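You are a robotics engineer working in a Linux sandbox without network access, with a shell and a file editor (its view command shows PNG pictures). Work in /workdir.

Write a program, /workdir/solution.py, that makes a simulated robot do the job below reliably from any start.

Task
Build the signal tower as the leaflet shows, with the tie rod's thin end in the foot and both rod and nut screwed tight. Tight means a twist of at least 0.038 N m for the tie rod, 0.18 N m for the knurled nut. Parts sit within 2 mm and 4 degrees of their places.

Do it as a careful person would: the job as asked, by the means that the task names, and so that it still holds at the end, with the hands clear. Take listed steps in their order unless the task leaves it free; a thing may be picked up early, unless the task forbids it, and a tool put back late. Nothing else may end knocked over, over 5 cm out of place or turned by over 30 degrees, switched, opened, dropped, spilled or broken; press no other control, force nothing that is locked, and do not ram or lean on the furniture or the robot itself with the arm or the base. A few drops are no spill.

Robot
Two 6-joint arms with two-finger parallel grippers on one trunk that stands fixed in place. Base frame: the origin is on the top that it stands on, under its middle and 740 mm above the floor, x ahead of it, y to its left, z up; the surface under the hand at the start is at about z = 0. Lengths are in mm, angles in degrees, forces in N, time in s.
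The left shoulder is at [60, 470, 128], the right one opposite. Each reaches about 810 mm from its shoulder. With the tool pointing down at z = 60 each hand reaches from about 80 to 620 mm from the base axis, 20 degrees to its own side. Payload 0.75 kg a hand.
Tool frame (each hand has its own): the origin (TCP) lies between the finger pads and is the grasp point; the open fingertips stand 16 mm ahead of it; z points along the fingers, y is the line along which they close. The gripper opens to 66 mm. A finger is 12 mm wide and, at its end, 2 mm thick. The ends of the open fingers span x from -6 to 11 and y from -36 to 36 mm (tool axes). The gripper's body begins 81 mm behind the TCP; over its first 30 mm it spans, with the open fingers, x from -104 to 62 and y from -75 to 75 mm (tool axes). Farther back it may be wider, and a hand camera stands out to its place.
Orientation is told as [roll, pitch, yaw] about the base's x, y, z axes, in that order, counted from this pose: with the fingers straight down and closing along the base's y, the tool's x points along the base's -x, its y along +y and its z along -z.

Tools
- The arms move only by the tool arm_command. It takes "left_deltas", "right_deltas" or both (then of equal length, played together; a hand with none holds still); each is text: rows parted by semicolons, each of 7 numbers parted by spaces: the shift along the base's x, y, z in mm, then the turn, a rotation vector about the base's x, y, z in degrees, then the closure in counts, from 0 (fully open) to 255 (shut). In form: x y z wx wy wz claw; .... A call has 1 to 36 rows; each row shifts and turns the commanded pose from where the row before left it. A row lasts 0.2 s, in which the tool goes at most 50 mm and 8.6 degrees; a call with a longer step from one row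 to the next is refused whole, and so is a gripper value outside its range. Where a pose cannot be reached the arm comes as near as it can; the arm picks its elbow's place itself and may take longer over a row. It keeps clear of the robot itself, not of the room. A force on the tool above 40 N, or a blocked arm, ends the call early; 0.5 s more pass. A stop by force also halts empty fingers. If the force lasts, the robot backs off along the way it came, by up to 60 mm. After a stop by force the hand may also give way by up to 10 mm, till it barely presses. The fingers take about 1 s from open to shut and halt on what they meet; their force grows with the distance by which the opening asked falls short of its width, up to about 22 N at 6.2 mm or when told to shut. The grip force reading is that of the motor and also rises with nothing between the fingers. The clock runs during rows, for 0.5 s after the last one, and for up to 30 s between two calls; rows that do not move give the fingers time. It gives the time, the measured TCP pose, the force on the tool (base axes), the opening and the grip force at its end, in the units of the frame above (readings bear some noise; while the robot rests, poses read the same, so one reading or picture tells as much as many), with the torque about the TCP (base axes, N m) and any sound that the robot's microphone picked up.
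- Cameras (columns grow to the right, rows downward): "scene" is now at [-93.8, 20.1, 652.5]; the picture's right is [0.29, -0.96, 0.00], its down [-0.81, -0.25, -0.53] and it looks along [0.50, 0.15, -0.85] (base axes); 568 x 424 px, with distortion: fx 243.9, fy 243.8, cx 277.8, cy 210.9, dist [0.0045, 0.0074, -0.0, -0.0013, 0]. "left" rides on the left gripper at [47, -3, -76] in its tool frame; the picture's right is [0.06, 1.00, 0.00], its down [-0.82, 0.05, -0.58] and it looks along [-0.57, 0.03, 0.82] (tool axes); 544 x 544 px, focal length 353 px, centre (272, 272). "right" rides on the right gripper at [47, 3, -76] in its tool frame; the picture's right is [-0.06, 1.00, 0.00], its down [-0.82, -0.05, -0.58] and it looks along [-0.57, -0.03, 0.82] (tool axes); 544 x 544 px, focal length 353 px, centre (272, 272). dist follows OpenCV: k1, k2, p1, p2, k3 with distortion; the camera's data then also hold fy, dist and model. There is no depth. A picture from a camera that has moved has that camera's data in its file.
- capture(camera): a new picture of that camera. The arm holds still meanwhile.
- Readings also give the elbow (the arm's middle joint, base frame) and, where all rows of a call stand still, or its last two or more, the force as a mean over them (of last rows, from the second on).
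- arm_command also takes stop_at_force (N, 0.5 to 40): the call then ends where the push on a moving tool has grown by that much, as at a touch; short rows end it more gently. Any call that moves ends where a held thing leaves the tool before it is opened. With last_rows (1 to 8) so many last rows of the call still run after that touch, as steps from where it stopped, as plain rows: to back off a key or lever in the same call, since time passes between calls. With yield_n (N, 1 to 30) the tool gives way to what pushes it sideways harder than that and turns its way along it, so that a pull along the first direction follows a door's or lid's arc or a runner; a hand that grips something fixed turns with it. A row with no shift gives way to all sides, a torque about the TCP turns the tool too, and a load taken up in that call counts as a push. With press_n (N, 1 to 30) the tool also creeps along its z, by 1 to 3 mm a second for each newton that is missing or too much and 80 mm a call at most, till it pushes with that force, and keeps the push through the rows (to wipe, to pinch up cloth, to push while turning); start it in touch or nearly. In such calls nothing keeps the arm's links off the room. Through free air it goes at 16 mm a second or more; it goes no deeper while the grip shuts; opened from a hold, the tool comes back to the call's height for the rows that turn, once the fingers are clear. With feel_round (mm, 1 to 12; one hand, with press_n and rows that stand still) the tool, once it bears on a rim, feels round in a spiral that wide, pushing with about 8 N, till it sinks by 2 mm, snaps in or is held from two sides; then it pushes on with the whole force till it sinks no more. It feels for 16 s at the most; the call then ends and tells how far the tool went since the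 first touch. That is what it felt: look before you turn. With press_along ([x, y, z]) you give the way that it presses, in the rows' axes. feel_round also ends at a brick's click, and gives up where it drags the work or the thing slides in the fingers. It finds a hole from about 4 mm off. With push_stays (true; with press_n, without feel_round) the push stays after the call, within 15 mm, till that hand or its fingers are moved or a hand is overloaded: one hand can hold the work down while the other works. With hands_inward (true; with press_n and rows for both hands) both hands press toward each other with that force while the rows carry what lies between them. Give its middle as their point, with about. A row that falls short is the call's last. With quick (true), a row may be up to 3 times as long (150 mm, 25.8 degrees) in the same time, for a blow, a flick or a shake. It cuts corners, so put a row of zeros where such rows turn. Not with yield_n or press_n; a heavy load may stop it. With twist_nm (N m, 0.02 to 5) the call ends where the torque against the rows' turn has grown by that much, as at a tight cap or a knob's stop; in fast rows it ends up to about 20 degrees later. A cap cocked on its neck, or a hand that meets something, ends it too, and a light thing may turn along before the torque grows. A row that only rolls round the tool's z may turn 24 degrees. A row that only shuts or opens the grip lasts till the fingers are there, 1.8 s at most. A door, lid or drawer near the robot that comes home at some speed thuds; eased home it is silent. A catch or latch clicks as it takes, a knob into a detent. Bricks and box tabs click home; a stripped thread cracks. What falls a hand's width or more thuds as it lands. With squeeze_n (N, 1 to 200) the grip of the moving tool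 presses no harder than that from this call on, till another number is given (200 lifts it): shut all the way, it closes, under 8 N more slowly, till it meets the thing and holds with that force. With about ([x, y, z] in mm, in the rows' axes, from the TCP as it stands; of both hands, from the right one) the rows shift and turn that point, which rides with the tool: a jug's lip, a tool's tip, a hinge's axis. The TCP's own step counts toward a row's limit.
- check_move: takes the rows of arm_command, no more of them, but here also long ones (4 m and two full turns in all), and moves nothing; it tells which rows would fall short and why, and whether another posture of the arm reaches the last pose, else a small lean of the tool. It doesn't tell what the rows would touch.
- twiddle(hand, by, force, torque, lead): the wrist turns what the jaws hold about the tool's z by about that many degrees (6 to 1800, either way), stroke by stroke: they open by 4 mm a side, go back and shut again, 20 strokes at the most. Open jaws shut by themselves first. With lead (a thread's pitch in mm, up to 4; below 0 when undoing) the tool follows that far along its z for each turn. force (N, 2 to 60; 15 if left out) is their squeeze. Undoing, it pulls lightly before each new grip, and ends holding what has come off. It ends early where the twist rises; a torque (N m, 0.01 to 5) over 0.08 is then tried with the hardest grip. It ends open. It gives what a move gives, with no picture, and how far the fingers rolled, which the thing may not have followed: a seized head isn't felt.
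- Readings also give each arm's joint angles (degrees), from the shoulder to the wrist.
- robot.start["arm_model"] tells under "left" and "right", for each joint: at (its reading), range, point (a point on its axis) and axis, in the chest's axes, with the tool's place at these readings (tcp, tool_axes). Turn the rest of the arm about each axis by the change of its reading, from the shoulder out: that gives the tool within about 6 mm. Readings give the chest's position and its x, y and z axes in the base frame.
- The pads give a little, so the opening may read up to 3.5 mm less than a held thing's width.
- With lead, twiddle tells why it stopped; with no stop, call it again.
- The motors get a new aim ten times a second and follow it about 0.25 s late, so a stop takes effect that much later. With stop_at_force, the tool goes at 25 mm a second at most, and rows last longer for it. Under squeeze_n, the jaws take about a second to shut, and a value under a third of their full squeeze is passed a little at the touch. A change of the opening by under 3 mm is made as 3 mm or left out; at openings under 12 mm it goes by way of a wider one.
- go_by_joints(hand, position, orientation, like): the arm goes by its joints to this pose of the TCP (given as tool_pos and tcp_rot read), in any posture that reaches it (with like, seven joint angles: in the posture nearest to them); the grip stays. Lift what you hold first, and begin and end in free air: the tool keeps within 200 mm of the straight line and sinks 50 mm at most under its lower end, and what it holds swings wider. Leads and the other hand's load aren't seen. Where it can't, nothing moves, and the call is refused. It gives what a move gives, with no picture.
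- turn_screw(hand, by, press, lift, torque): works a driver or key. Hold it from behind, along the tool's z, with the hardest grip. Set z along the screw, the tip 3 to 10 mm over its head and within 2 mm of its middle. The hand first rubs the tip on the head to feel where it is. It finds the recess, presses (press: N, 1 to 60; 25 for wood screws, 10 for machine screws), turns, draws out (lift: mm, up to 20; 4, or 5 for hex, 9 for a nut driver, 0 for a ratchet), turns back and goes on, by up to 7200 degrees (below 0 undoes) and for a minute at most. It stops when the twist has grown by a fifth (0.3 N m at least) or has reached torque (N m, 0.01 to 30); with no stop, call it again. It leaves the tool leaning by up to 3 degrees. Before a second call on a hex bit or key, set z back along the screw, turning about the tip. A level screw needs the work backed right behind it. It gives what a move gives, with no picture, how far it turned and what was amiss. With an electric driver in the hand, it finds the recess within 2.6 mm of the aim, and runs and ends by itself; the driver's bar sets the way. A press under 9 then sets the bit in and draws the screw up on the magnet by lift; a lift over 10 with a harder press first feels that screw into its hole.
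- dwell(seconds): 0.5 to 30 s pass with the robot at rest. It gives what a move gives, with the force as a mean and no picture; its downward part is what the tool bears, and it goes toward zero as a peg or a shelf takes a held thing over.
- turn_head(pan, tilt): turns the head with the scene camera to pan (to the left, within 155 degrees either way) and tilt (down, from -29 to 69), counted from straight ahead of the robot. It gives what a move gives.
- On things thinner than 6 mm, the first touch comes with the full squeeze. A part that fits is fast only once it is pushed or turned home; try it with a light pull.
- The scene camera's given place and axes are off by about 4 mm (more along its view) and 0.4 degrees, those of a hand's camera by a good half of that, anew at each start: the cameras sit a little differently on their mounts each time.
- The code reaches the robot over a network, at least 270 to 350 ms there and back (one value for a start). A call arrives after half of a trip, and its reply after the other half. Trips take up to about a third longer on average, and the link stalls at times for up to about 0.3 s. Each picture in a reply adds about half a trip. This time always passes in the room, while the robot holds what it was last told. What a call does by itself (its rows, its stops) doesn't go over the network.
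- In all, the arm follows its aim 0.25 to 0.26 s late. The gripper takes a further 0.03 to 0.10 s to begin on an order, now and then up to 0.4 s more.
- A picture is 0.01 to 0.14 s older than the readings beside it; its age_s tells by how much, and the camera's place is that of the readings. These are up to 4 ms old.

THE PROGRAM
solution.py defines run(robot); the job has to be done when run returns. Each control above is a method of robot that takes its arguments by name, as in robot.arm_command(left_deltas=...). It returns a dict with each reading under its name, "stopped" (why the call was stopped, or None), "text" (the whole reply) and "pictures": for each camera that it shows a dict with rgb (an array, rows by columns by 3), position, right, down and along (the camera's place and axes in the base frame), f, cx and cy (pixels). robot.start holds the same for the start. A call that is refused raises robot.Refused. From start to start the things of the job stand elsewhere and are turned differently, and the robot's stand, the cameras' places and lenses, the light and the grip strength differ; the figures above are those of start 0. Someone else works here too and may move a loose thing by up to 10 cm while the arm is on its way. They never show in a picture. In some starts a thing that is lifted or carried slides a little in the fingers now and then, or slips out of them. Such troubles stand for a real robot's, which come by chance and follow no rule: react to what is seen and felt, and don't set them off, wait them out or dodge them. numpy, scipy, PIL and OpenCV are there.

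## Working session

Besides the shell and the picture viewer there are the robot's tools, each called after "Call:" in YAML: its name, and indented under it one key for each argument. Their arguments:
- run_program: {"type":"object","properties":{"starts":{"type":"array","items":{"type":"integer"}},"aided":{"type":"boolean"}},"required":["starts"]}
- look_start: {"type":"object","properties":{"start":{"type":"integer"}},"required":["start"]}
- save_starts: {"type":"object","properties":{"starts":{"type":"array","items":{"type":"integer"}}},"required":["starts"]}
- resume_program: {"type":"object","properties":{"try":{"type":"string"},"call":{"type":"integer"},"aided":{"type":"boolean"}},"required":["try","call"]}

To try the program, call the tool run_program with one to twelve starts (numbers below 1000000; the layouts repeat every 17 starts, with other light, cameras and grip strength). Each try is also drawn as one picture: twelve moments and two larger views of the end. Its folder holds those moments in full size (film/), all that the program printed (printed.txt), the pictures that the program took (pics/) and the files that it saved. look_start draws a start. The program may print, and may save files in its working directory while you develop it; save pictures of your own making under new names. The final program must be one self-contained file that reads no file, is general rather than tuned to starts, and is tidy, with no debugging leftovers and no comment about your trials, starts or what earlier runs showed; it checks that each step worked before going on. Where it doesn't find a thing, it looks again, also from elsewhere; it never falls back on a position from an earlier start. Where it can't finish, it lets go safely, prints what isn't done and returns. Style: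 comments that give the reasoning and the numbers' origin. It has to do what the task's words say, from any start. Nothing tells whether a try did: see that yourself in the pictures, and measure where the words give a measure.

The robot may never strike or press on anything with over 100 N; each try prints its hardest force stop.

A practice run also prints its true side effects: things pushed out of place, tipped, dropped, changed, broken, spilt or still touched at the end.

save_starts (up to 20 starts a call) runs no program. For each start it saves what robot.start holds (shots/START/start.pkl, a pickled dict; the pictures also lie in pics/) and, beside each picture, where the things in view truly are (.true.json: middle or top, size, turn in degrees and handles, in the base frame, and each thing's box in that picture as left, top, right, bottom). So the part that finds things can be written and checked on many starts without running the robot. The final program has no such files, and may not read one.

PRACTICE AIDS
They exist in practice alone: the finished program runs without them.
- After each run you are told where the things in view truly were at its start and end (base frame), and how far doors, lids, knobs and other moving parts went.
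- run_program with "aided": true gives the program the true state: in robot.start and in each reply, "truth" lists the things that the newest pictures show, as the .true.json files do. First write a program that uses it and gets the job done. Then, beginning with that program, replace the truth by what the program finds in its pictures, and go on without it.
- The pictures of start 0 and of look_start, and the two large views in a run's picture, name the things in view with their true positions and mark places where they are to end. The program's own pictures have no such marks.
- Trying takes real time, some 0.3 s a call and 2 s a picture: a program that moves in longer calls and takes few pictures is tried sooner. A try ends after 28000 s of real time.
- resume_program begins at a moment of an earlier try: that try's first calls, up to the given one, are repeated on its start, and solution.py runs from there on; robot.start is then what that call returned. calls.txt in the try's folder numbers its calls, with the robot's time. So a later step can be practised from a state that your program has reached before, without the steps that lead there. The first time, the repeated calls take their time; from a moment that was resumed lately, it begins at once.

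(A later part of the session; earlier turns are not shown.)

```bash
cd /workdir; ls; ls src dev; wc -l src/*.py; cat dev/build.sh; cat solution.py
```

```text
dev
pics
runs
shots
solution.py
src
start0
dev:
D.pkl
G.pkl
__pycache__
build.sh
c1.py
c2.py
c3.py
c4.py
c5.py
c6.py
d0.py
d1.py
e1.py
e2.py
e3.py
e4.py
e5.py
e6.py
e7.py
e8.py
e9.py
g1.py
h1.py
harness.py
j1.py
j2.py
j3.py
kin.py
lib.py
lp.py
mont.py
plot.py
s1.py
s2.py
s3.py
s4.py
s5.py
s6.py
s7.py
s8.py
s9.py
show.py
t1.py
t2.py
t3.py
t4.py
t5.py
t6.py
t7.py
t8.py
t9.py
tower.py
vis0.py
x1.py
x2.py
x3.py
x4.py

src:
10_base.py
20_arm.py
30_view.py
35_kit.py
37_find.py
40_room.py
50_robot.py
60_job.py
  111 src/10_base.py
  133 src/20_arm.py
  244 src/30_view.py
  133 src/35_kit.py
   51 src/37_find.py
  131 src/40_room.py
  226 src/50_robot.py
   53 src/60_job.py
 1082 total
#!/bin/bash
cd /workdir; cat src/[0-9]*.py > dev/tower.py
import sys; sys.path.insert(0,'/workdir/dev')
from g1 import run
```

```bash
cd /workdir; cat src/10_base.py src/20_arm.py
```

```text
"""Build the signal tower: tie rod, buzzer, five lamp tiers, cover and knurled nut.

The arms read several degrees off and the fits are a fraction of a millimetre, so the program
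first calibrates each arm against the kit's board with its hand camera, then finds every part by
fitting its known outline to the pictures, and looks again before each grasp and each fit.

Lengths are in mm, angles in degrees. Poses are 4 x 4 matrices in the base frame.
"""
import collections
import copy
import functools

import cv2
import numpy as np
from scipy.optimize import linear_sum_assignment
from scipy.spatial.transform import Rotation

X, Y, Z = np.eye(3)


class Failed(Exception):
    """A step did not work; the text tells which."""


# ---------------------------------------------------------------------------------- geometry

def norm(v):
    return np.linalg.norm(v, axis=-1)


def unit(v):
    return v / np.maximum(norm(v), 1e-12)[..., None]


def wrap(degrees):
    return (degrees + 180) % 360 - 180


def angle(a, b):
    return np.degrees(np.arccos(np.clip((unit(a) * unit(b)).sum(-1), -1, 1)))


def turn(axis, degrees):
    """Poses that turn about the x, y or z axis (0, 1, 2); degrees may be an array."""
    a = np.radians(degrees)
    i, j = (axis + 1) % 3, (axis + 2) % 3
    T = np.tile(np.eye(4), np.shape(a) + (1, 1))
    T[..., i, i] = T[..., j, j] = np.cos(a)
    T[..., j, i] = np.sin(a)
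    T[..., i, j] = -np.sin(a)
    return T


def shift(p):
    T = np.tile(np.eye(4), np.shape(p)[:-1] + (1, 1))
    T[..., :3, 3] = p
    return T


def twist(v):
    """Poses from six numbers each: a shift and a rotation vector."""
    v = np.asarray(v, float)
    T = shift(v[..., :3])
    T[..., :3, :3] = Rotation.from_rotvec(v[..., 3:], degrees=True).as_matrix()
    return T


def untwist(T):
    return np.concatenate([T[..., :3, 3], Rotation.from_matrix(T[..., :3, :3]).as_rotvec(degrees=True)], -1)


def apply(T, points):
    return points @ np.swapaxes(T[..., :3, :3], -1, -2) + T[..., None, :3, 3]


def origin(T):
    return T[..., :3, 3]


def axis_of(T):
    return T[..., :3, 2]


def along(point, direction):
    """A pose at the point with its z along the direction, turned no more than that takes."""
    w = np.cross(Z, direction)
    w = unit(w) if norm(w) > 1e-9 else X
    return twist(np.r_[point, w * angle(Z, direction)])


def between(A, B, steps):
    """The poses on the straight way from A to B, both included."""
    return A @ twist(np.linspace(0, 1, steps + 1)[:, None] * untwist(inv(A) @ B))


def circle(count):
    a = np.arange(count) * 2 * np.pi / count
    return np.c_[np.cos(a), np.sin(a), 0 * a]


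def cylinder_hull(pose, radius, low, high):
    return apply(pose, np.r_[circle(24) * radius + low * Z, circle(24) * radius + high * Z])


def jacobian(function, x):
    """The function's value at x and its derivatives, by finite differences."""
    value = function(x)
    return value, np.stack([(function(x + d * 1e-3) - value) / 1e-3 for d in np.eye(len(x))], -1)


inv = np.linalg.inv


# ---------------------------------------------------------------------------------- the arms

# Links and joint ranges are those of robot.start["arm_model"].
SHOULDER = np.array([60.0, 470.0, 128.0])
UPPER_ARM = np.array([59.55, 0.0, 300.0])
FOREARM, HAND = 300.0, 199.7
JOINT_MIN = np.array([-175, -104, 2, -175, -105, -175])
JOINT_MAX = np.array([175, 70, 178, 175, 126, 175])
POINTING_DOWN = turn(1, 180)                    # the pose from which orientations are counted

# What is unknown about an arm, with its expected size: six joint offsets, the shift and lean of
# its base (which also take up the scene camera's error) and the seat of its camera.
ARM_SPREAD = np.array([1.5, 1.5, 1.5, 3, 3, 3, 9, 9, 3, .3, .3, 2, 2, 2, .25, .25, .25])
PICTURE_SPREAD = np.array([.35, .35, .35, .06, .06, .06])     # what that model leaves unexplained


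def chain(q):
    """Elbow, wrist and tool poses for joint angles q, seen from the shoulder."""
    elbow = turn(2, q[..., 0]) @ turn(1, q[..., 1]) @ shift(UPPER_ARM) @ turn(1, q[..., 2])
    wrist = elbow @ shift(Z * FOREARM) @ turn(2, q[..., 3]) @ turn(1, q[..., 4])
    return elbow, wrist, wrist @ turn(2, q[..., 5]) @ shift(Z * HAND)


def solve_chain(T):
    """Joint angles for tool poses seen from the shoulder; NaN out of reach.

    Elbow up and wrist bent one way only: between two such postures the joints can move straight
    without passing the wrist's singularity.
    """
    w = origin(T) - axis_of(T) * HAND
    out, upper = np.hypot(w[..., 0], w[..., 1]), norm(UPPER_ARM)
    c = (norm(w) ** 2 - upper ** 2 - FOREARM ** 2) / (2 * upper * FOREARM)
    bend = np.arccos(np.where(np.abs(c) <= 1, c, np.nan))
    crank = np.arctan2(UPPER_ARM[0], UPPER_ARM[2])
    lean = np.arctan2(out, w[..., 2]) - np.arctan2(FOREARM * np.sin(bend), upper + FOREARM * c)
    q1, q2, q3 = np.degrees([np.arctan2(w[..., 1], w[..., 0]), lean - crank, bend + crank])
    W = turn(1, -q2 - q3) @ turn(2, -q1) @ T
    q4, q5, q6 = np.degrees([np.arctan2(W[..., 1, 2], W[..., 0, 2]), np.arccos(np.clip(W[..., 2, 2], -1, 1)),
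                             np.arctan2(W[..., 2, 1], -W[..., 2, 0])])
    return np.stack([q1, q2, q3, q4, q5, q6], -1)


def sag_and_friction(q):
    """How far the joints rest from their command, and the half width of their dead band.

    Both grow with gravity's torque (N m, from the link masses of this kind of arm); the factors
    are fitted to the difference between commanded and read angles.
    """
    elbow, wrist, tool = chain(q)
    masses = [(0.8, origin(elbow) * 0.65), (0.73, origin(elbow) + axis_of(elbow) * 186),
              (0.71, origin(wrist) + axis_of(wrist) * 92)]

    def torque(pivot, about, carried):
        return sum(9.81e-3 * m * (np.cross(p - pivot, -Z) * about).sum(-1) for m, p in carried)

    shoulder_t = torque(0, elbow[..., :3, 1], masses)
    elbow_t = torque(origin(elbow), elbow[..., :3, 1], masses[1:])
    roll_t = torque(origin(wrist), axis_of(elbow), masses[2:])
    one = np.ones_like(roll_t)
    sag = np.stack([0 * one, 0.18 * shoulder_t, 0.17 * elbow_t, 1.2 * roll_t, 0 * one, 0 * one], -1)
    band = np.stack([0.32 * one, 0.14 + 0.08 * np.abs(shoulder_t), 0.11 * elbow_t, 0.12 * one, 0.05 * one, 0.2 * one], -1)
    return sag, band


class Arm:
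    """One arm: where its readings put the tool, and where the tool truly is."""

    def __init__(self, name):
        self.name = name
        self.side = 1 if name == "left" else -1
        self.nominal_base = shift(SHOULDER * [1, self.side, 1])
        # The hand camera's seat (columns: right, down, along) as its pictures' data give it.
        right, ahead = unit(np.array([[0.06 * self.side, 0.9982, 0], [-0.5738, 0.0345 * self.side, 0.8183]]))
        self.nominal_seat = shift([47.1, -2.85 * self.side, -76.4])
        self.nominal_seat[:3, :3] = np.c_[right, unit(np.cross(ahead, right)), unit(ahead - right * (ahead @ right))]
        self.errors = np.zeros(len(ARM_SPREAD))
        self.covariance = np.diag(ARM_SPREAD ** 2)
        self.sightings = []
        self.q = self.command = self.gap = None
        self.command_known = False
        self.claw = 0
        self.load = None                        # the part it holds, posed in the tool frame

    def base(self, errors):
        return self.nominal_base @ twist(np.r_[errors[6:11], 0])

    def links(self, q):
        return [self.base(self.errors) @ T for T in chain(q + self.errors[:6])]

    def tool(self, q=None):
        return self.links(self.q if q is None else q)[2]

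    def seat(self, errors=None):
        return self.nominal_seat @ twist((self.errors if errors is None else errors)[11:])

    def camera(self, q, errors):
        return self.base(errors) @ chain(q + errors[:6])[2] @ self.seat(errors)

    def joints(self, T):
        """The readings at which the tool truly stands at T."""
        return wrap(solve_chain(inv(self.base(self.errors)) @ T) - self.errors[:6])

    def read_joints(self, T):
        """The joint angles behind a pose as the robot reports it."""
        return solve_chain(inv(self.nominal_base) @ T)

    def resting(self, q):
        """The command under which the arm rests at q, with each joint in the middle of its dead band."""
        return self.nominal_base @ chain(q - sag_and_friction(q)[0])[2]

    def expect_camera(self, q):
        """The camera's pose at q and that pose's covariance, in the camera's axes."""
        T = self.camera(q, self.errors)
        _, J = jacobian(lambda e: untwist(inv(T) @ self.camera(q, e)), self.errors)
        return T, J @ self.covariance @ J.T + np.diag(PICTURE_SPREAD ** 2)

    def learn(self, q, seen, information):
        """Add a picture whose camera pose was measured, and refit the errors to all of them."""
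        information = np.linalg.solve(np.eye(6) + information * PICTURE_SPREAD ** 2, information)
        values, vectors = np.linalg.eigh((information + information.T) / 2)
        self.sightings.append((q, inv(seen), (vectors * np.sqrt(np.maximum(values, 0))).T))
        qs, back, roots = map(np.array, zip(*self.sightings))
        for _ in range(4):
            r, J = jacobian(lambda e: (roots @ untwist(back @ self.camera(qs, e))[..., None])[..., 0], self.errors)
            H, g = np.diag(ARM_SPREAD ** -2), self.errors / ARM_SPREAD ** 2
            # A picture that disagrees with the rest by more than chance (6 degrees of freedom) counts less.
            left = r - J @ np.linalg.solve(H + np.einsum("nij,nik->jk", J, J), g + np.einsum("nij,ni->j", J, r))
            weight = 1 / (1 + (left ** 2).sum(1) / 12)
            H = H + np.einsum("n,nij,nik->jk", weight, J, J)
            self.errors = self.errors - np.linalg.solve(H, g + np.einsum("n,nij,ni->j", weight, J, r))
        self.covariance = inv(H)
```

```bash
cd /workdir; cat src/30_view.py
```

```text
# ---------------------------------------------------------------------------------- pictures

def colour_cast(picture):
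    """A camera's tint, from the robot's own neutral black: it fills a tenth or more of any picture."""
    pixels = cv2.blur(picture["rgb"], (5, 5)).reshape(-1, 3).astype(float)
    grey = pixels[np.argsort(pixels.sum(1))[len(pixels) // 50:len(pixels) // 8]].mean(0)
    return grey / grey.mean()


class View:
    """A picture, freed of its tint, with its camera's pose (columns: right, down, along)."""

    def __init__(self, picture, cast):
        self.rgb = (picture["rgb"] / cast).astype(np.float32)
        self.focal = np.array([picture["f"], picture.get("fy", picture["f"])])
        self.centre = np.array([picture["cx"], picture["cy"]]) - 0.5
        if "dist" in picture:
            K = np.array([[self.focal[0], 0, self.centre[0]], [0, self.focal[1], self.centre[1]], [0, 0, 1]])
            self.rgb = cv2.undistort(self.rgb, K, np.array(picture["dist"], float))
        u, _, vt = np.linalg.svd(np.array([picture[k] for k in ("right", "down", "along")], float).T)
        self.pose = shift(np.array(picture["position"], float))
        self.pose[:3, :3] = u @ vt
        # The root evens out the contrast of edges in light and dark places.
        self.image = cv2.GaussianBlur(np.sqrt(self.rgb / 255), (0, 0), 0.8)
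        self.free = np.ones(self.rgb.shape[:2], np.uint8)

    def project(self, points, pose=None):
        """Pixels of the points; those behind the camera land far outside the picture."""
        c = apply(inv(self.pose if pose is None else pose), points)
        return np.where(c[..., 2:] > 15, c[..., :2] / np.maximum(c[..., 2:], 15) * self.focal + self.centre, -1e4)

    def on_plane(self, pixels, height):
        rays = np.c_[(pixels - self.centre) / self.focal, np.ones(len(pixels))] @ self.pose[:3, :3].T
        eye = origin(self.pose)
        return eye + rays * ((height - eye[2]) / np.minimum(rays[:, 2], -1e-3))[:, None]

    def index(self, pixels):
        height, width = self.free.shape
        i = np.clip(np.round(pixels), 0, [width - 1, height - 1]).astype(int)
        return i[..., 1], i[..., 0]

    def sees(self, pixels):
        inside = ((pixels > 4) & (pixels < np.array(self.free.shape[::-1]) - 5)).all(-1)
        return inside & (self.free[self.index(pixels)] > 0)

    def shows(self, points, pose=None):
        """Which points lie near and steep enough below the camera, and 25 mm inside the free picture."""
        ray = origin(self.pose if pose is None else pose)[..., None, :] - points
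        margin = cv2.distanceTransform(np.pad(self.free, 1), cv2.DIST_L2, 3)[1:-1, 1:-1][self.index(self.project(points, pose))]
        return (margin * norm(ray) > 25 * self.focal[0]) & (norm(ray) < 420) & (ray[..., 2] > 0.7 * norm(ray))

    def copy(self):
        """The same picture with a mask of its own."""
        view = copy.copy(self)
        view.free = self.free.copy()
        return view

    def hide(self, points):
        """Leave out what lies behind the convex hull of the points."""
        pixels = self.project(points)
        pixels = pixels[pixels[:, 0] > -1e4]
        if len(pixels) > 2:
            cv2.fillConvexPoly(self.free, cv2.convexHull(np.round(pixels).astype(np.int32)), 0)

    def warmth(self):
        """Red against blue: low on the board's blue mat, higher on all that borders it."""
        rgb = cv2.GaussianBlur(self.rgb, (0, 0), 1.5)
        return (rgb[..., 0] - rgb[..., 2]) / (rgb[..., 0] + rgb[..., 2] + 30)

    def edge_maps(self):
        """For each of eight directions, how clear an edge across it lies at or next to each pixel (0 to 1)."""
        gx, gy = (cv2.Sobel(self.image, -1, *order, scale=1 / 8) for order in ((1, 0), (0, 1)))
        xx, xy, yy = (cv2.GaussianBlur((a * b).sum(2), (0, 0), 0.6) for a, b in ((gx, gx), (gx, gy), (gy, gy)))
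        maps = []
        for c, s, _ in circle(16)[:8].tolist():
            across = c * c * xx + 2 * c * s * xy + s * s * yy
            ahead, behind = (cv2.warpAffine(across, np.array([[1, 0, k * c], [0, 1, k * s]]), across.shape[::-1]) for k in (-1, 1))
            # Only the ridge counts, and only within 27 degrees of the direction.
            ridge = np.sqrt(np.maximum(across - 4 * (xx + yy - across), 0)) * (across >= np.maximum(ahead, behind))
            clear = np.clip((ridge - 0.006) / 0.014, 0, 1)
            maps.append(cv2.GaussianBlur(cv2.dilate(clear, np.ones((3, 3))), (0, 0), 0.7))
        return np.array(maps)

    def slide(self, points, tangents, reach):
        """The shift, up to reach pixels, at which most of the points lie on edges of their direction,
        and that share of them."""
        pixels = self.project(points)
        ahead = self.project(points + 0.1 * tangents) - pixels
        directions = np.round(np.arctan2(-ahead[:, 0], ahead[:, 1]) * 8 / np.pi).astype(int) % 8
        seen = self.sees(pixels)
        votes = np.zeros((2 * reach + 1, 2 * reach + 1), np.float32)
        for k, (u, v) in zip(directions[seen].tolist(), (np.round(pixels[seen]).astype(int) - reach).tolist()):
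            window = self.edge_maps[k, max(v, 0):v + 2 * reach + 1, max(u, 0):u + 2 * reach + 1]
            votes[max(-v, 0):, max(-u, 0):][:window.shape[0], :window.shape[1]] += window
        return np.array(np.unravel_index(votes.argmax(), votes.shape))[::-1] - reach, votes.max() / (seen.sum() + 10)

    def snap(self, points, tangents, reach, kind="edge"):
        """Look across each point, up to reach pixels off, for any "edge", a thin bright "line", or
        the blue mat on the tangent's left with "wood" or something "dark" on its right.

        Returns which points are in sight, which found one, and their pixels and normals.
        """
        pixels = self.project(points)
        ahead = unit(self.project(points + 0.1 * tangents) - pixels)
        normals = ahead[:, ::-1] * [1, -1]
        t = np.arange(-reach - 2, reach + 2.01, 0.5)
        samples = pixels[:, None] + t[:, None] * normals[:, None]
        profile = sum(cv2.remap(self.image, (samples + k * ahead[:, None]).astype(np.float32), None, cv2.INTER_CUBIC,
                                borderMode=cv2.BORDER_REPLICATE) for k in (-1, 0, 1)) / 3
        slope = profile[:, 5:-3] - profile[:, 3:-5]
        curve = strength = norm(slope)
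        if kind == "line":
            light = profile.sum(2)
            curve = light[:, 4:-4]
            strength = (curve - np.maximum(light[:, :-8], light[:, 8:])) * 0.75
        elif kind != "edge":
            beside, mat = profile[:, :-8], profile[:, 8:]
            if kind == "wood":
                right_kind = (beside[..., 0] > beside[..., 1]) & (beside[..., 1] > beside[..., 2] + 0.01)
            else:
                right_kind = beside[..., 2] < 0.9 * mat[..., 2]
            strength = np.where(right_kind & (mat[..., 2] > mat[..., 0] + 0.02), strength * 0.6, 0)
        t = t[4:-4]
        peaks = np.zeros_like(curve)
        peaks[:, 1:-1] = np.where((curve[:, 1:-1] >= curve[:, :-2]) & (curve[:, 1:-1] > curve[:, 2:]), strength[:, 1:-1], 0)
        # Of the clear peaks the nearest wins; 0.012 is about three times the pictures' grain.
        k = np.clip((np.clip(peaks, 0, 0.05) ** 0.7 * np.exp(-(t / reach) ** 2)).argmax(1), 1, len(t) - 2)
        rows = np.arange(len(k))
        a, b, c = curve[rows, k - 1], curve[rows, k], curve[rows, k + 1]
        off = t[k] + 0.5 * np.clip((a - c) / (2 * (a - 2 * b + c) - 1e-9), -1, 1)
        seen = self.sees(pixels)
        return seen, seen & (peaks[rows, k] > 0.012), pixels + normals * off[:, None], normals


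def descend(distances, x, prior, scale, rounds=3):
    """Robust Gauss-Newton on pixel distances, with prior as the information about x = 0.

    Returns x, the distances left and the information that they hold.
    """
    for _ in range(rounds):
        r, J = jacobian(distances, x)
        weight = 1 / (1 + (r / scale) ** 2) ** 2
        H = J.T @ (J * weight[:, None])
        x = x - np.linalg.solve(H + prior, J.T @ (weight * r) + prior @ x)
    return x, distances(x), H


class Shape:
    """A turned part: its sections as (radius, height) corners, the circular edges that show well,
    and the cylinders (radius, from, to) whose outline shows. Heights count from its underside."""

    def __init__(self, sections, rings, walls):
        self.sections = [np.array(section, float) for section in sections]
        self.rings, self.walls = rings, walls
        self.radius, self.height = np.vstack(self.sections).max(0)
        solid = np.zeros((int(self.height * 4) + 18, int(self.radius * 4) + 10), np.uint8)     # 0.25 mm cells
        for section in self.sections:
            cv2.fillPoly(solid, [np.round((section + [0, 2]) * 4).astype(np.int32)], 1)
        self.solid = cv2.erode(solid, np.ones((5, 5), np.uint8)) > 0

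    @staticmethod
    def stack(parts):
        """One shape from several on a common axis, given as (shape, height of its underside)."""
        return Shape([section + [0, z] for shape, z in parts for section in shape.sections],
                     [(r, h + z) for shape, z in parts for r, h in shape.rings],
                     [(r, low + z, high + z) for shape, z in parts for r, low, high in shape.walls])

    def middle(self, pose):
        return origin(pose) + axis_of(pose) * self.height / 2

    def hull(self, pose, margin=0.0):
        return cylinder_hull(pose, self.radius + margin, -margin, self.height + margin)

    def edges(self, pose, view, spacing=4.0):
        """Points about spacing pixels apart on the edges that the view can see, with their tangents."""
        eye = apply(inv(pose), origin(view.pose)[None])[0]
        step = spacing * norm(eye - Z * self.height / 2) / view.focal[0]
        points, tangents = [], []
        for r, z in self.rings:
            a = np.linspace(0, 2 * np.pi, int(np.clip(2 * np.pi * r / step, 10, 100)), endpoint=False)
            points.append(np.c_[r * np.cos(a), r * np.sin(a), z + 0 * a])
            tangents.append(np.c_[-np.sin(a), np.cos(a), 0 * a])
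        out = np.hypot(eye[0], eye[1])
        for r, low, high in self.walls:
            if out > 1.3 * r:
                z = np.linspace(low, high, int(np.clip((high - low) * out / norm(eye) / step, 1, 60)) + 2)[1:-1]
                for a in np.arctan2(eye[1], eye[0]) + np.arccos(r / out) * np.array([-1, 1]):
                    points.append(np.c_[r * np.cos(a) + 0 * z, r * np.sin(a) + 0 * z, z])
                    tangents.append(np.tile(Z, (len(z), 1)))
        points, tangents = np.vstack(points), np.vstack(tangents)
        rays = points[:, None] + unit(eye - points)[:, None] * np.r_[1:8:0.7, 8:np.hypot(2 * self.radius, self.height):2.5][:, None]
        r = np.minimum(np.hypot(rays[..., 0], rays[..., 1]) * 4 + 0.5, self.solid.shape[1] - 1).astype(int)
        z = np.clip((rays[..., 2] + 2) * 4 + 0.5, 0, self.solid.shape[0] - 1).astype(int)
        visible = ~self.solid[z, r].any(1)
        return apply(pose, points[visible]), tangents[visible] @ pose[:3, :3].T


def fit_shape(shape, pose, views, spread, reaches=(6, 3, 2)):
    """Move a shape until its edges lie on those in the views.

    spread tells how far off the pose may be: mm along its x, y and z, then degrees of lean.
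    Returns the pose, the share of its visible edges that the pictures bear out, and the covariance.
    """
    pivot = pose @ shift(Z * shape.height / 2)
    prior = np.diag(np.r_[spread[:3], spread[3], spread[3]] ** -2.0)

    def moved(x):
        return pivot @ twist(np.r_[x, 0]) @ shift(-Z * shape.height / 2)

    x = np.zeros(5)
    for reach in reaches:
        matches, in_sight = [], 0
        for view in views:
            points, tangents = shape.edges(moved(x), view)
            if len(points):
                seen, found, pixels, normals = view.snap(points, tangents, reach)
                matches.append((view, apply(inv(moved(x)), points[found]), pixels[found], normals[found]))
                in_sight += seen.sum()
        if sum(len(m[1]) for m in matches) < 12:
            return pose, 0.0, inv(prior)

        def distances(x):
            return np.concatenate([((v.project(apply(moved(x), p)) - at) * n).sum(1) for v, p, at, n in matches])

        x, r, H = descend(distances, x, prior, max(reach / 3, 0.6))
    return moved(x), (np.abs(r) < 0.8).sum() / in_sight, inv(H + prior)


def locate(shape, poses, view, reach, spread, tries=3):
    """Try a shape in each of the poses, slid level by up to reach mm, and fit the most promising.

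    Returns what fit_shape does, for the best of them.
    """
    trials = []
    for pose in poses:
        middle = shape.middle(pose)
        scale = view.focal[0] / norm(middle - origin(view.pose))
        offset, share = view.slide(*shape.edges(pose, view, 5), int(reach * scale) + 1)
        trials.append((share, shift(view.on_plane(view.project(middle[None]) + offset, middle[2])[0] - middle) @ pose))
    trials.sort(key=lambda trial: -trial[0])
    return max((fit_shape(shape, pose, [view], spread, (3, 2, 2)) for _, pose in trials[:tries]), key=lambda fit: fit[1])
```

```bash
cd /workdir; cat src/35_kit.py src/37_find.py
```

```text
# ---------------------------------------------------------------------------------- the kit

# All sizes of the kit are measured in hand-camera pictures taken from many sides.
BOARD_TOP = 9.0
BOARD_HALF = np.array([140.0, 320.0])           # the wood; its short side runs along the board's x
MAT_HALF = np.array([134.0, 314.05])            # the blue mat on it
LINE_HALF = np.array([128.85, 308.8])           # the thin white line on the mat

FOOT = Shape([[(0, 0), (57.8, 0), (57.8, 14.6), (14, 17.6), (14, 33.5), (25, 33.5), (25.1, 54), (22, 54), (21.1, 52.8),
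               (21.1, 47.6), (4.2, 47.6), (3, 46.5), (3, 35), (0, 35)]],
             [(57.82, 2), (57.84, 14.6), (25.1, 54), (21.1, 52.8), (21.07, 47.6), (3, 46.5), (25, 33.5)], [(25.05, 34, 53)])
TIER = Shape([[(7, 0), (20, 0), (20.5, 6), (25, 6), (25, 33), (22, 33), (21, 32), (21, 27), (4.35, 27), (4.35, 3)]],
             [(25, 33), (20.96, 32), (16.85, 27.3), (7.3, 27.1), (4.35, 26.7), (25, 6.2), (20, 0)], [(25, 7, 32)])
BUZZER = Shape(TIER.sections, [(24.9, 33), (20.9, 32.1), (20.9, 27.2), (4.3, 26.75), (24.9, 6.2), (20, 0)], [(24.9, 7, 32)])
COVER = Shape([[(7, 0), (20, 0), (20.5, 5.7), (25, 5.7), (25.1, 15), (21, 19), (4.35, 19), (4.35, 3)]],
              [(21, 19), (25.1, 15), (25, 5.7), (4.1, 19), (20, 0)], [(25.05, 6, 15)])
NUT = Shape([[(4.2, 0), (8.5, 0), (8.5, 5), (12.6, 5), (12.6, 16), (4.2, 16)]],
            [(12.6, 16), (4.15, 16), (12.55, 5.2), (8.5, 0), (4.2, 0)], [(12.6, 6, 15)])
ROD = Shape([[(0, 0), (1.7, 0), (2.85, 1.3), (2.85, 9), (4, 9), (4, 186.7), (3.8, 203.2), (3.1, 204), (0, 204)]],
            [(2.85, 1.3), (4, 9), (3.9, 186.7), (3.75, 203.2)], [(4, 10, 186), (2.85, 2, 8), (3.8, 188, 202)])

# The leaflet's order, and where each part's underside ends up above the foot's: the rod's shoulder
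# comes down on the floor of the foot's recess, and each tier adds 27 mm.
SHAPES = {"rod": ROD, "buzzer": BUZZER, "white": TIER, "blue": TIER, "green": TIER, "orange": TIER, "red": TIER,
          "cover": COVER, "nut": NUT}
SEATS = dict(zip(SHAPES, [38.6, 48, 75, 102, 129, 156, 183, 210.3, 229.3]))
HOLE = 47.6                                     # height of the floor in which the foot's thread begins
ROD_TOP = SEATS["rod"] + ROD.height


def rectangle(half, height, step):
    """Points round a rectangle, and the outward normal at each."""
    points, normals = [], []
    for k in (0, 1):
        t = np.arange(-half[1 - k] + step, half[1 - k] - step / 2, step)
        for out in np.eye(3)[k] * np.array([[-1], [1]]):
            points.append(out * half[k] + t[:, None] * np.eye(3)[1 - k] + Z * height)
            normals.append(np.tile(out, (len(t), 1)))
    return np.vstack(points), np.vstack(normals)


def foot_outline(foot, eye):
    """Points where the foot's base borders on the mat as seen from the eye, and normals that lead off the mat."""
    out = circle(60)
    facing = out @ (eye - origin(foot)) > FOOT.radius
    return origin(foot) + out * FOOT.radius + Z * np.where(facing, 2, 14.6)[:, None], -out


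def border_score(view, warmth, poses, points, normals, width):
    """How well the mat ends at the points, for each of several camera poses."""
    on, off = (view.project(points + k * width * normals, poses) for k in (-1, 1))
    step = np.clip(warmth[view.index(off)] - warmth[view.index(on)], -0.12, 0.12) / 0.12
    return ((step - 0.3) * (view.sees(on) & view.sees(off))).sum(-1)


def find_board(view):
    """The poses of the board and of the foot on it in a scene picture, good to a few millimetres."""
    warmth = view.warmth()

    def search(pose, points, normals, spans, width):
        grid = np.meshgrid(*[np.arange(-span, span + 1e-6, step) for span, step in spans])
        poses = pose @ shift(np.stack([grid[0].ravel(), grid[1].ravel(), 0 * grid[0].ravel()], 1)) @ turn(2, grid[2].ravel())
        scores = border_score(view, warmth, inv(poses) @ view.pose, points, normals, width)
        return poses[scores.argmax()], scores.max() / len(points)

    border = rectangle(MAT_HALF, BOARD_TOP, 25)
    board, _ = search(shift([280, 0, 0]), *border, [(200, 20), (240, 20), (24, 4)], 20)
    board, board_score = search(board, *border, [(24, 4), (24, 4), (4, 1)], 10)
    board, _ = search(board, *rectangle(MAT_HALF, BOARD_TOP, 8), [(4, 1), (4, 1), (1, 0.2)], 3)
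    foot = board @ shift(Z * BOARD_TOP)
    foot, foot_score = search(foot, *foot_outline(np.eye(4), origin(inv(foot) @ view.pose)), [(84, 6), (264, 6), (0, 1)], 12)
    foot, _ = search(foot, *foot_outline(np.eye(4), origin(inv(foot) @ view.pose)), [(8, 1), (8, 1), (0, 1)], 5)
    return board, foot, min(board_score, foot_score)


def register(view, covariance, board, foot, rng):
    """Measure a hand camera's pose from the board's lines and, if given, the foot.

    view.pose and covariance tell what to expect. Returns the pose and its information matrix, or
    None where the picture shows too little of them.
    """
    expected, prior = view.pose, inv(covariance * 4)
    eye = origin(expected)

    def steep(points, normals):
        """Those points of the board that are seen from 30 degrees above it or more."""
        points, normals = apply(board, points), normals @ board[:3, :3].T
        keep = unit(eye - points)[:, 2] > 0.5
        return points[keep], normals[keep]

    borders = {"wood": steep(*rectangle(MAT_HALF, BOARD_TOP - 0.2, 6))}
    if foot is not None:
        borders["dark"] = foot_outline(foot, eye)
    points, normals = (np.concatenate(part)[::2] for part in zip(*borders.values()))
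    borders["line"] = steep(*rectangle(LINE_HALF, BOARD_TOP, 6))
    if view.sees(view.project(points)).sum() < 10:
        return None

    # Far off, the mat's colour leads the way: draw poses, keep the best and draw closer round them.
    x, spread = np.zeros(6), covariance * 2
    doubt = np.sqrt(np.trace(covariance[3:, 3:])) * 4.5 + np.sqrt(np.trace(covariance[:3, :3]))      # mm on the board
    warmth = view.warmth()
    for width in (w for w in (24, 16, 10, 6, 4, 3) if w < 1.5 * doubt):
        draws = rng.multivariate_normal(x, spread, 1000)
        scores = border_score(view, warmth, expected @ twist(draws), points, normals, width)
        best = draws[np.argsort(np.einsum("ni,ij,nj->n", draws, prior, draws) - scores)[:40]]
        x, spread = best.mean(0), 1.5 * np.cov(best.T) + 0.03 * spread

    # The white line and the foot's rings have neighbours a few pixels off, so they come in last.
    trial = copy.copy(view)
    for reach in (14, 8, 5, 3, 2, 2):
        trial.pose = expected @ twist(x)
        matches = []
        for kind, (points, outward) in borders.items():
            if len(points) and kind != ("line" if reach > 3 else "dark"):
                seen, found, pixels, normals = trial.snap(points, np.cross(Z, outward), reach, kind)
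                # A true stretch of edge lies about equally far off at neighbouring points.
                off = ((pixels - trial.project(points)) * normals).sum(1)
                alike = sum(np.roll(found, k) & (np.abs(np.roll(off, k) - off) < 0.5 + reach / 10) for k in (-2, -1, 1, 2))
                matches.append((points, seen, found & (alike >= 2), pixels, normals))
        if foot is not None and reach <= 3:
            points, tangents = FOOT.edges(foot, trial, 6)
            matches.append((points, *trial.snap(points, tangents, reach)))
        points, seen, found, pixels, normals = (np.concatenate(m) for m in zip(*matches))
        points, pixels, normals = points[found], pixels[found], normals[found]
        x, r, H = descend(lambda x: ((view.project(points, expected @ twist(x)) - pixels) * normals).sum(1),
                          x, prior, max(reach / 2.5, 0.7))
    good = (np.abs(r) < 0.7).sum()
    if good < max(40, 0.45 * seen.sum(), 0.8 * found.sum()):
        return None
    return expected @ twist(x), H


# ---------------------------------------------------------------------------------- finding the parts

Part = collections.namedtuple("Part", "shape pose")

# How a part can rest, as (lean, number of headings): level, on the board's edge, on its side, upside down.
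RESTS = [(0, 1), (17, 6), (33, 10), (90, 24), (163, 6), (180, 1)]
HUES = {"red": 357, "orange": 24, "nut": 43, "green": 140, "blue": 222}


def floor(board, points):
    """The height of what lies under the points: the board or the table."""
    return np.where((np.abs(apply(inv(board), points)[..., :2]) < BOARD_HALF).all(-1), BOARD_TOP, 0.0)


def paint(view, part):
    """Hue, saturation and brightness of a part in a picture."""
    mask = np.zeros_like(view.free)
    pixels = view.project(cylinder_hull(part.pose, part.shape.radius - 1.5, 7, part.shape.height - 1))
    cv2.fillConvexPoly(mask, cv2.convexHull(np.round(pixels).astype(np.int32)), 1)
    rgb = view.rgb[mask & view.free > 0]
    if len(rgb) < 20:
        return np.full(3, np.nan)
    # A tier has a white disc inside, so only the more colourful half of it counts.
    chroma = np.ptp(rgb, axis=1)
    colourful = np.median(rgb[chroma >= np.median(chroma)], axis=0)
    return np.r_[cv2.cvtColor(colourful[None, None], cv2.COLOR_RGB2HSV)[0, 0, :2], np.median(rgb)]


def round_spots(view, count):
    """Pixels round which edges run in all directions, the clearest first; cleared as the view's mask grows."""
    scale = view.focal[0] / norm(view.on_plane(view.centre[None], 20)[0] - origin(view.pose))
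    sigma = np.clip(10 * scale, 8, 30)
    small = [cv2.resize(edges * view.free, None, fx=0.25, fy=0.25, interpolation=cv2.INTER_AREA) for edges in view.edge_maps]
    density = np.sort([cv2.GaussianBlur(edges, (0, 0), sigma / 4) for edges in small], 0)[1:4].mean(0) * sigma
    for _ in range(count):
        density *= view.free[2::4, 2::4]
        v, u = np.unravel_index(density.argmax(), density.shape)
        yield np.array([u, v]) * 4 + 1.5, density[v, u]
        cv2.circle(density, (int(u), int(v)), int(sigma / 2), 0, -1)


def rest_poses(shape, view, pixel, board):
    poses = []
    ground = floor(board, view.on_plane(pixel[None], 25))[0]
    for lean, count in RESTS:
        c, s = np.abs([np.cos(np.radians(lean)), np.sin(np.radians(lean))])
        middle = view.on_plane(pixel[None], ground * (1 - s * c) + shape.radius * s * 0.9 + shape.height / 2 * c)[0]
        poses += list(shift(middle) @ turn(2, np.arange(count) * 360 / count) @ turn(1, lean) @ shift(-Z * shape.height / 2))
    return poses
```

```bash
cd /workdir; cat src/40_room.py src/60_job.py
```

```text
# ---------------------------------------------------------------------------------- free space

def finger_corners(gap, side):
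    """Corners of one finger's sections from tip to root, in the tool frame: (sections, 4, 3)."""
    #            z  x from  x to  thickness
    sections = [(18, -3, 8, 3), (8, -6, 11, 6), (-3, -8, 12, 9), (-16, -14, 17, 13), (-30, -21, 23, 18),
                (-45, -29, 29, 23), (-62, -30, 30, 30), (-78, -30, 30, 36)]
    return np.array([[(x, side * (gap / 2 + y), z) for x in (low, high) for y in (0, thick)]
                     for z, low, high, thick in sections], float)


def hand_balls(gap):
    """Balls (x, y, z, radius) that cover the hand, in the tool frame."""
    fingers = np.vstack([finger_corners(gap, side).reshape(-1, 3) for side in (-1, 1)])
    rail = [(x, y, -93, 13) for x in (-12, 12) for y in np.linspace(-64, 64, 7)]
    camera = [(50, y, z, 8) for y in (-6, 6) for z in (-80, -90)] + [(34, 0, -92, 12)]
    bracket = [(x, y, z, 12) for y in (-11, 11) for x, z in ((-88, -106), (-93, -118), (-65, -104), (-40, -102))]
    motor = [(0, 0, z, 36) for z in (-125, -160, -200)]
    return np.vstack([np.c_[fingers, np.zeros(len(fingers))], rail, camera, bracket, motor])


def shape_balls(shape, pose):
    """Balls that cover a shape's outside."""
    if shape is ROD:
        points, radius = np.linspace(4, ROD.height - 4, 20)[:, None] * Z, ROD.radius
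    else:
        a, radius = np.arange(10) * np.pi / 5, 2.0
        ring = np.c_[np.cos(a), np.sin(a), 0 * a] * (shape.radius - radius)
        points = np.r_[ring + Z * radius, ring + Z * (shape.height - radius)]
    return np.c_[apply(pose, points), np.full(len(points), radius)]


def arm_balls(arm, q, gap, load=None):
    """Centres and radii of the balls that cover an arm and its load at joint angles q."""
    elbow, _, tool = arm.links(q)
    balls = hand_balls(gap) if load is None else np.r_[hand_balls(gap), load]
    forearm = apply(elbow, np.linspace(0, 250, 6)[:, None] * Z)
    upper = origin(arm.nominal_base) + (origin(elbow) - origin(arm.nominal_base))[..., None, :] * np.array([[0.5], [0.75]])
    return np.concatenate([apply(tool, balls[:, :3]), forearm, upper], -2), np.r_[balls[:, 3], [42] * 8]


def behind(points, eyes, pose, radius, height):
    """For each eye, which of the points an upright cylinder hides, or comes within 20 mm of hiding."""
    ray, foot = eyes[:, None] - points, origin(pose) - points
    share = (ray[..., :2] * foot[:, :2]).sum(-1) / ((ray[..., :2] ** 2).sum(-1) + 1e-9)
    share = np.clip(share, 0, np.clip((foot[:, 2] + height) / ray[..., 2], 0, 1))
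    return norm((ray * share[..., None] - foot)[..., :2]) < radius + 20


TOWER = ("base", "stack", "mast")               # the cylinders that stand for the tower in a Room


class Room:
    """What the arms must keep off: upright and lying cylinders by name, the table and the leaflet."""

    def __init__(self):
        self.board = None
        # The head's post rises from a foot at the base's origin.
        self.things = {"post foot": (np.eye(4), 62, 0, 70), "post": (along(np.zeros(3), [-0.1, 0, 1]), 32, 0, 700)}

    def put(self, name, shape, pose):
        self.things[name] = (pose, shape.radius, 0, shape.height)

    def floor(self, points):
        """The height of what lies under the points: the board or the table."""
        on_board = (np.abs(apply(inv(self.board), points)[..., :2]) < BOARD_HALF).all(-1)
        return np.where(on_board, BOARD_TOP, 0.0)

    def distance(self, points, ignore=()):
        d = np.full(points.shape[:-1], np.inf)
        if "floor" not in ignore:
            d = points[..., 2] - self.floor(points)
        # The leaflet stands at least 15 mm behind the board, up to 60 mm off its middle; it is
        # 420 mm wide and 265 mm high and leans back by 25 degrees or more.
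        x, y, z = np.moveaxis(apply(inv(self.board), points), -1, 0)
        front = (BOARD_HALF[0] + 15 - x) * np.cos(np.radians(25)) + z * np.sin(np.radians(25))
        d = np.minimum(d, np.maximum(front, np.maximum(np.abs(y) - 270, z - 270)))
        for name, (pose, radius, low, high) in self.things.items():
            if name not in ignore:
                p = apply(inv(pose), points)
                out, off = np.hypot(p[..., 0], p[..., 1]) - radius, np.maximum(low - p[..., 2], p[..., 2] - high)
                d = np.minimum(d, np.hypot(np.maximum(out, 0), np.maximum(off, 0)) + np.minimum(np.maximum(out, off), 0))
        return d


def comfort(q):
    """Degrees to the nearest joint limit or singular posture; < 0 out of reach.

    The singular ones are the stretched elbow, the straight wrist and the wrist over the shoulder.
    """
    wrist_out = origin(chain(q * [0, 1, 1, 0, 0, 0])[1])[..., 0]
    singular = np.minimum(np.minimum(q[..., 2] - 14, q[..., 4] - 10), (wrist_out - 70) / 4)
    return np.nan_to_num(np.minimum(np.minimum(q - JOINT_MIN, JOINT_MAX - q).min(-1), singular), nan=-99)


JOINT_SWEEP = np.array([1, 1, 1, 0.5, 0.5, 0.3])        # the wrist's joints sweep less room than the others


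def joint_line(a, b, step=2.0):
    return np.linspace(a, b, int(np.abs((b - a) * JOINT_SWEEP).max() / step) + 2)


def find_route(start, goal, clearance, rng):
    """The corners of a short way from start to goal whose straight legs stay clear, or None.

    It tries up to two corners, drawn at random round the two ends.
    """
    ends = np.array([start, goal])
    room_at_ends, least_comfort = clearance(ends), min(2, comfort(ends).min() - 1)

    def free(a, b):
        """Whether the leg keeps 22 mm off everything, or less near an end that is itself closer."""
        qs = joint_line(a, b)
        need = np.minimum(22, (room_at_ends - 1.5 + norm((qs[:, None] - ends) * JOINT_SWEEP)).min(1))
        return (comfort(qs) > least_comfort).all() and (clearance(qs) >= need).all()

    def cost(route):
        legs = norm(np.diff(route, axis=0) * JOINT_SWEEP)
        return legs.sum() + 10 * (legs > 0).sum()           # a halt takes as long as some 10 degrees

    if free(start, goal):
        return [goal]
    for spread in (15, 25, 35):
        draws = ends[:, None] + rng.normal(size=(2, 80, 6)) * rng.uniform(3, spread, (2, 80, 1)) * [1, 1, 1, 1, 1, 0]
        outs, ins = ([end] + [q for q in near if free(end, q)] for end, near in zip(ends, draws))
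        for route in sorted(([start, a, b, goal] for a in outs for b in ins), key=cost)[:400]:
            if free(route[1], route[2]):
                return [b for a, b in zip(route, route[1:]) if (a != b).any()]
    return None


# ---------------------------------------------------------------------------------- the job

class Job(Workplace):

    def __init__(self, robot):
        super().__init__(robot)
        self.tower = None                   # the pose of the foot's underside
        self.built = []                     # names of the parts that are on it
        self.parts = {}                     # the loose parts whose places are known, by name

    def set_tower(self, point):
        self.tower = shift([*point[:2], BOARD_TOP])
        top = max([FOOT.height] + [SEATS[name] + SHAPES[name].height for name in self.built[1:8]])
        self.room.things.update(base=(self.tower, FOOT.radius, 0, 18), stack=(self.tower, TIER.radius + 1, 0, top))
        if self.built:
            self.room.things["mast"] = (self.tower, NUT.radius if "nut" in self.built else ROD.radius, 0, ROD_TOP + 10)

    def find_kit(self):
        """Find the board and the foot with the scene camera; the board then fixes the frame of the whole job."""
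        for pan, tilt in ((0, 62), (0, 50), (20, 58), (-20, 58)):
            self.read(self.robot.turn_head(pan=pan, tilt=tilt))
            board, foot, score = find_board(View(self.robot.capture(camera="scene")["pictures"]["scene"], self.casts["scene"]))
            if score > 0.25:
                self.room.board = board
                self.set_tower(origin(foot))
                return
        raise Failed("the board and the foot were not found")

    def calibrate(self, arm):
        """Look at the board from many postures until the arm's model is good; returns the views."""
        board, foot, side = origin(self.room.board), origin(self.tower), Y * arm.side
        # First the board's far end and its near edge, which fix all six ways a camera can be off; then the foot.
        aims = [(board + 60 * X + 300 * side, 300, 20), (board - 120 * X + 300 * side, 300, 20), (board - 120 * X + 130 * side, 300, 20),
                (board + 70 * X + 130 * side, 300, 20), (foot, 240, 35), (foot, 200, 40), (foot, 260, 40)]
        views = []
        for target, distance, slant in aims:
            qs = self.viewpoints(arm, np.tile(target, (600, 1)), 0.9 * distance, 1.1 * distance, slant)
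            qs = qs[np.argsort(np.abs(qs - arm.q).max(1))[:40]]
            # The posture about which the model knows least, without going far for it.
            gains = [np.linalg.slogdet(arm.expect_camera(q)[1])[1] - np.abs(q - arm.q).max() / 25 for q in qs]
            self.travel(arm, qs[np.argmax(gains)])
            views.append(self.look(arm))
            for view in views:
                view.pose = arm.camera(view.q, arm.errors)
            if self.landmark is None and len(arm.sightings) >= 4 and target is foot:
                pose, score, _ = fit_shape(FOOT, self.tower, views[2:], [8, 8, 0.05, 0.02], (9, 6, 3, 2))
                if score > 0.5:
                    self.set_tower(origin(pose))
                    self.landmark = self.tower
        self.park(arm)
        return views
```

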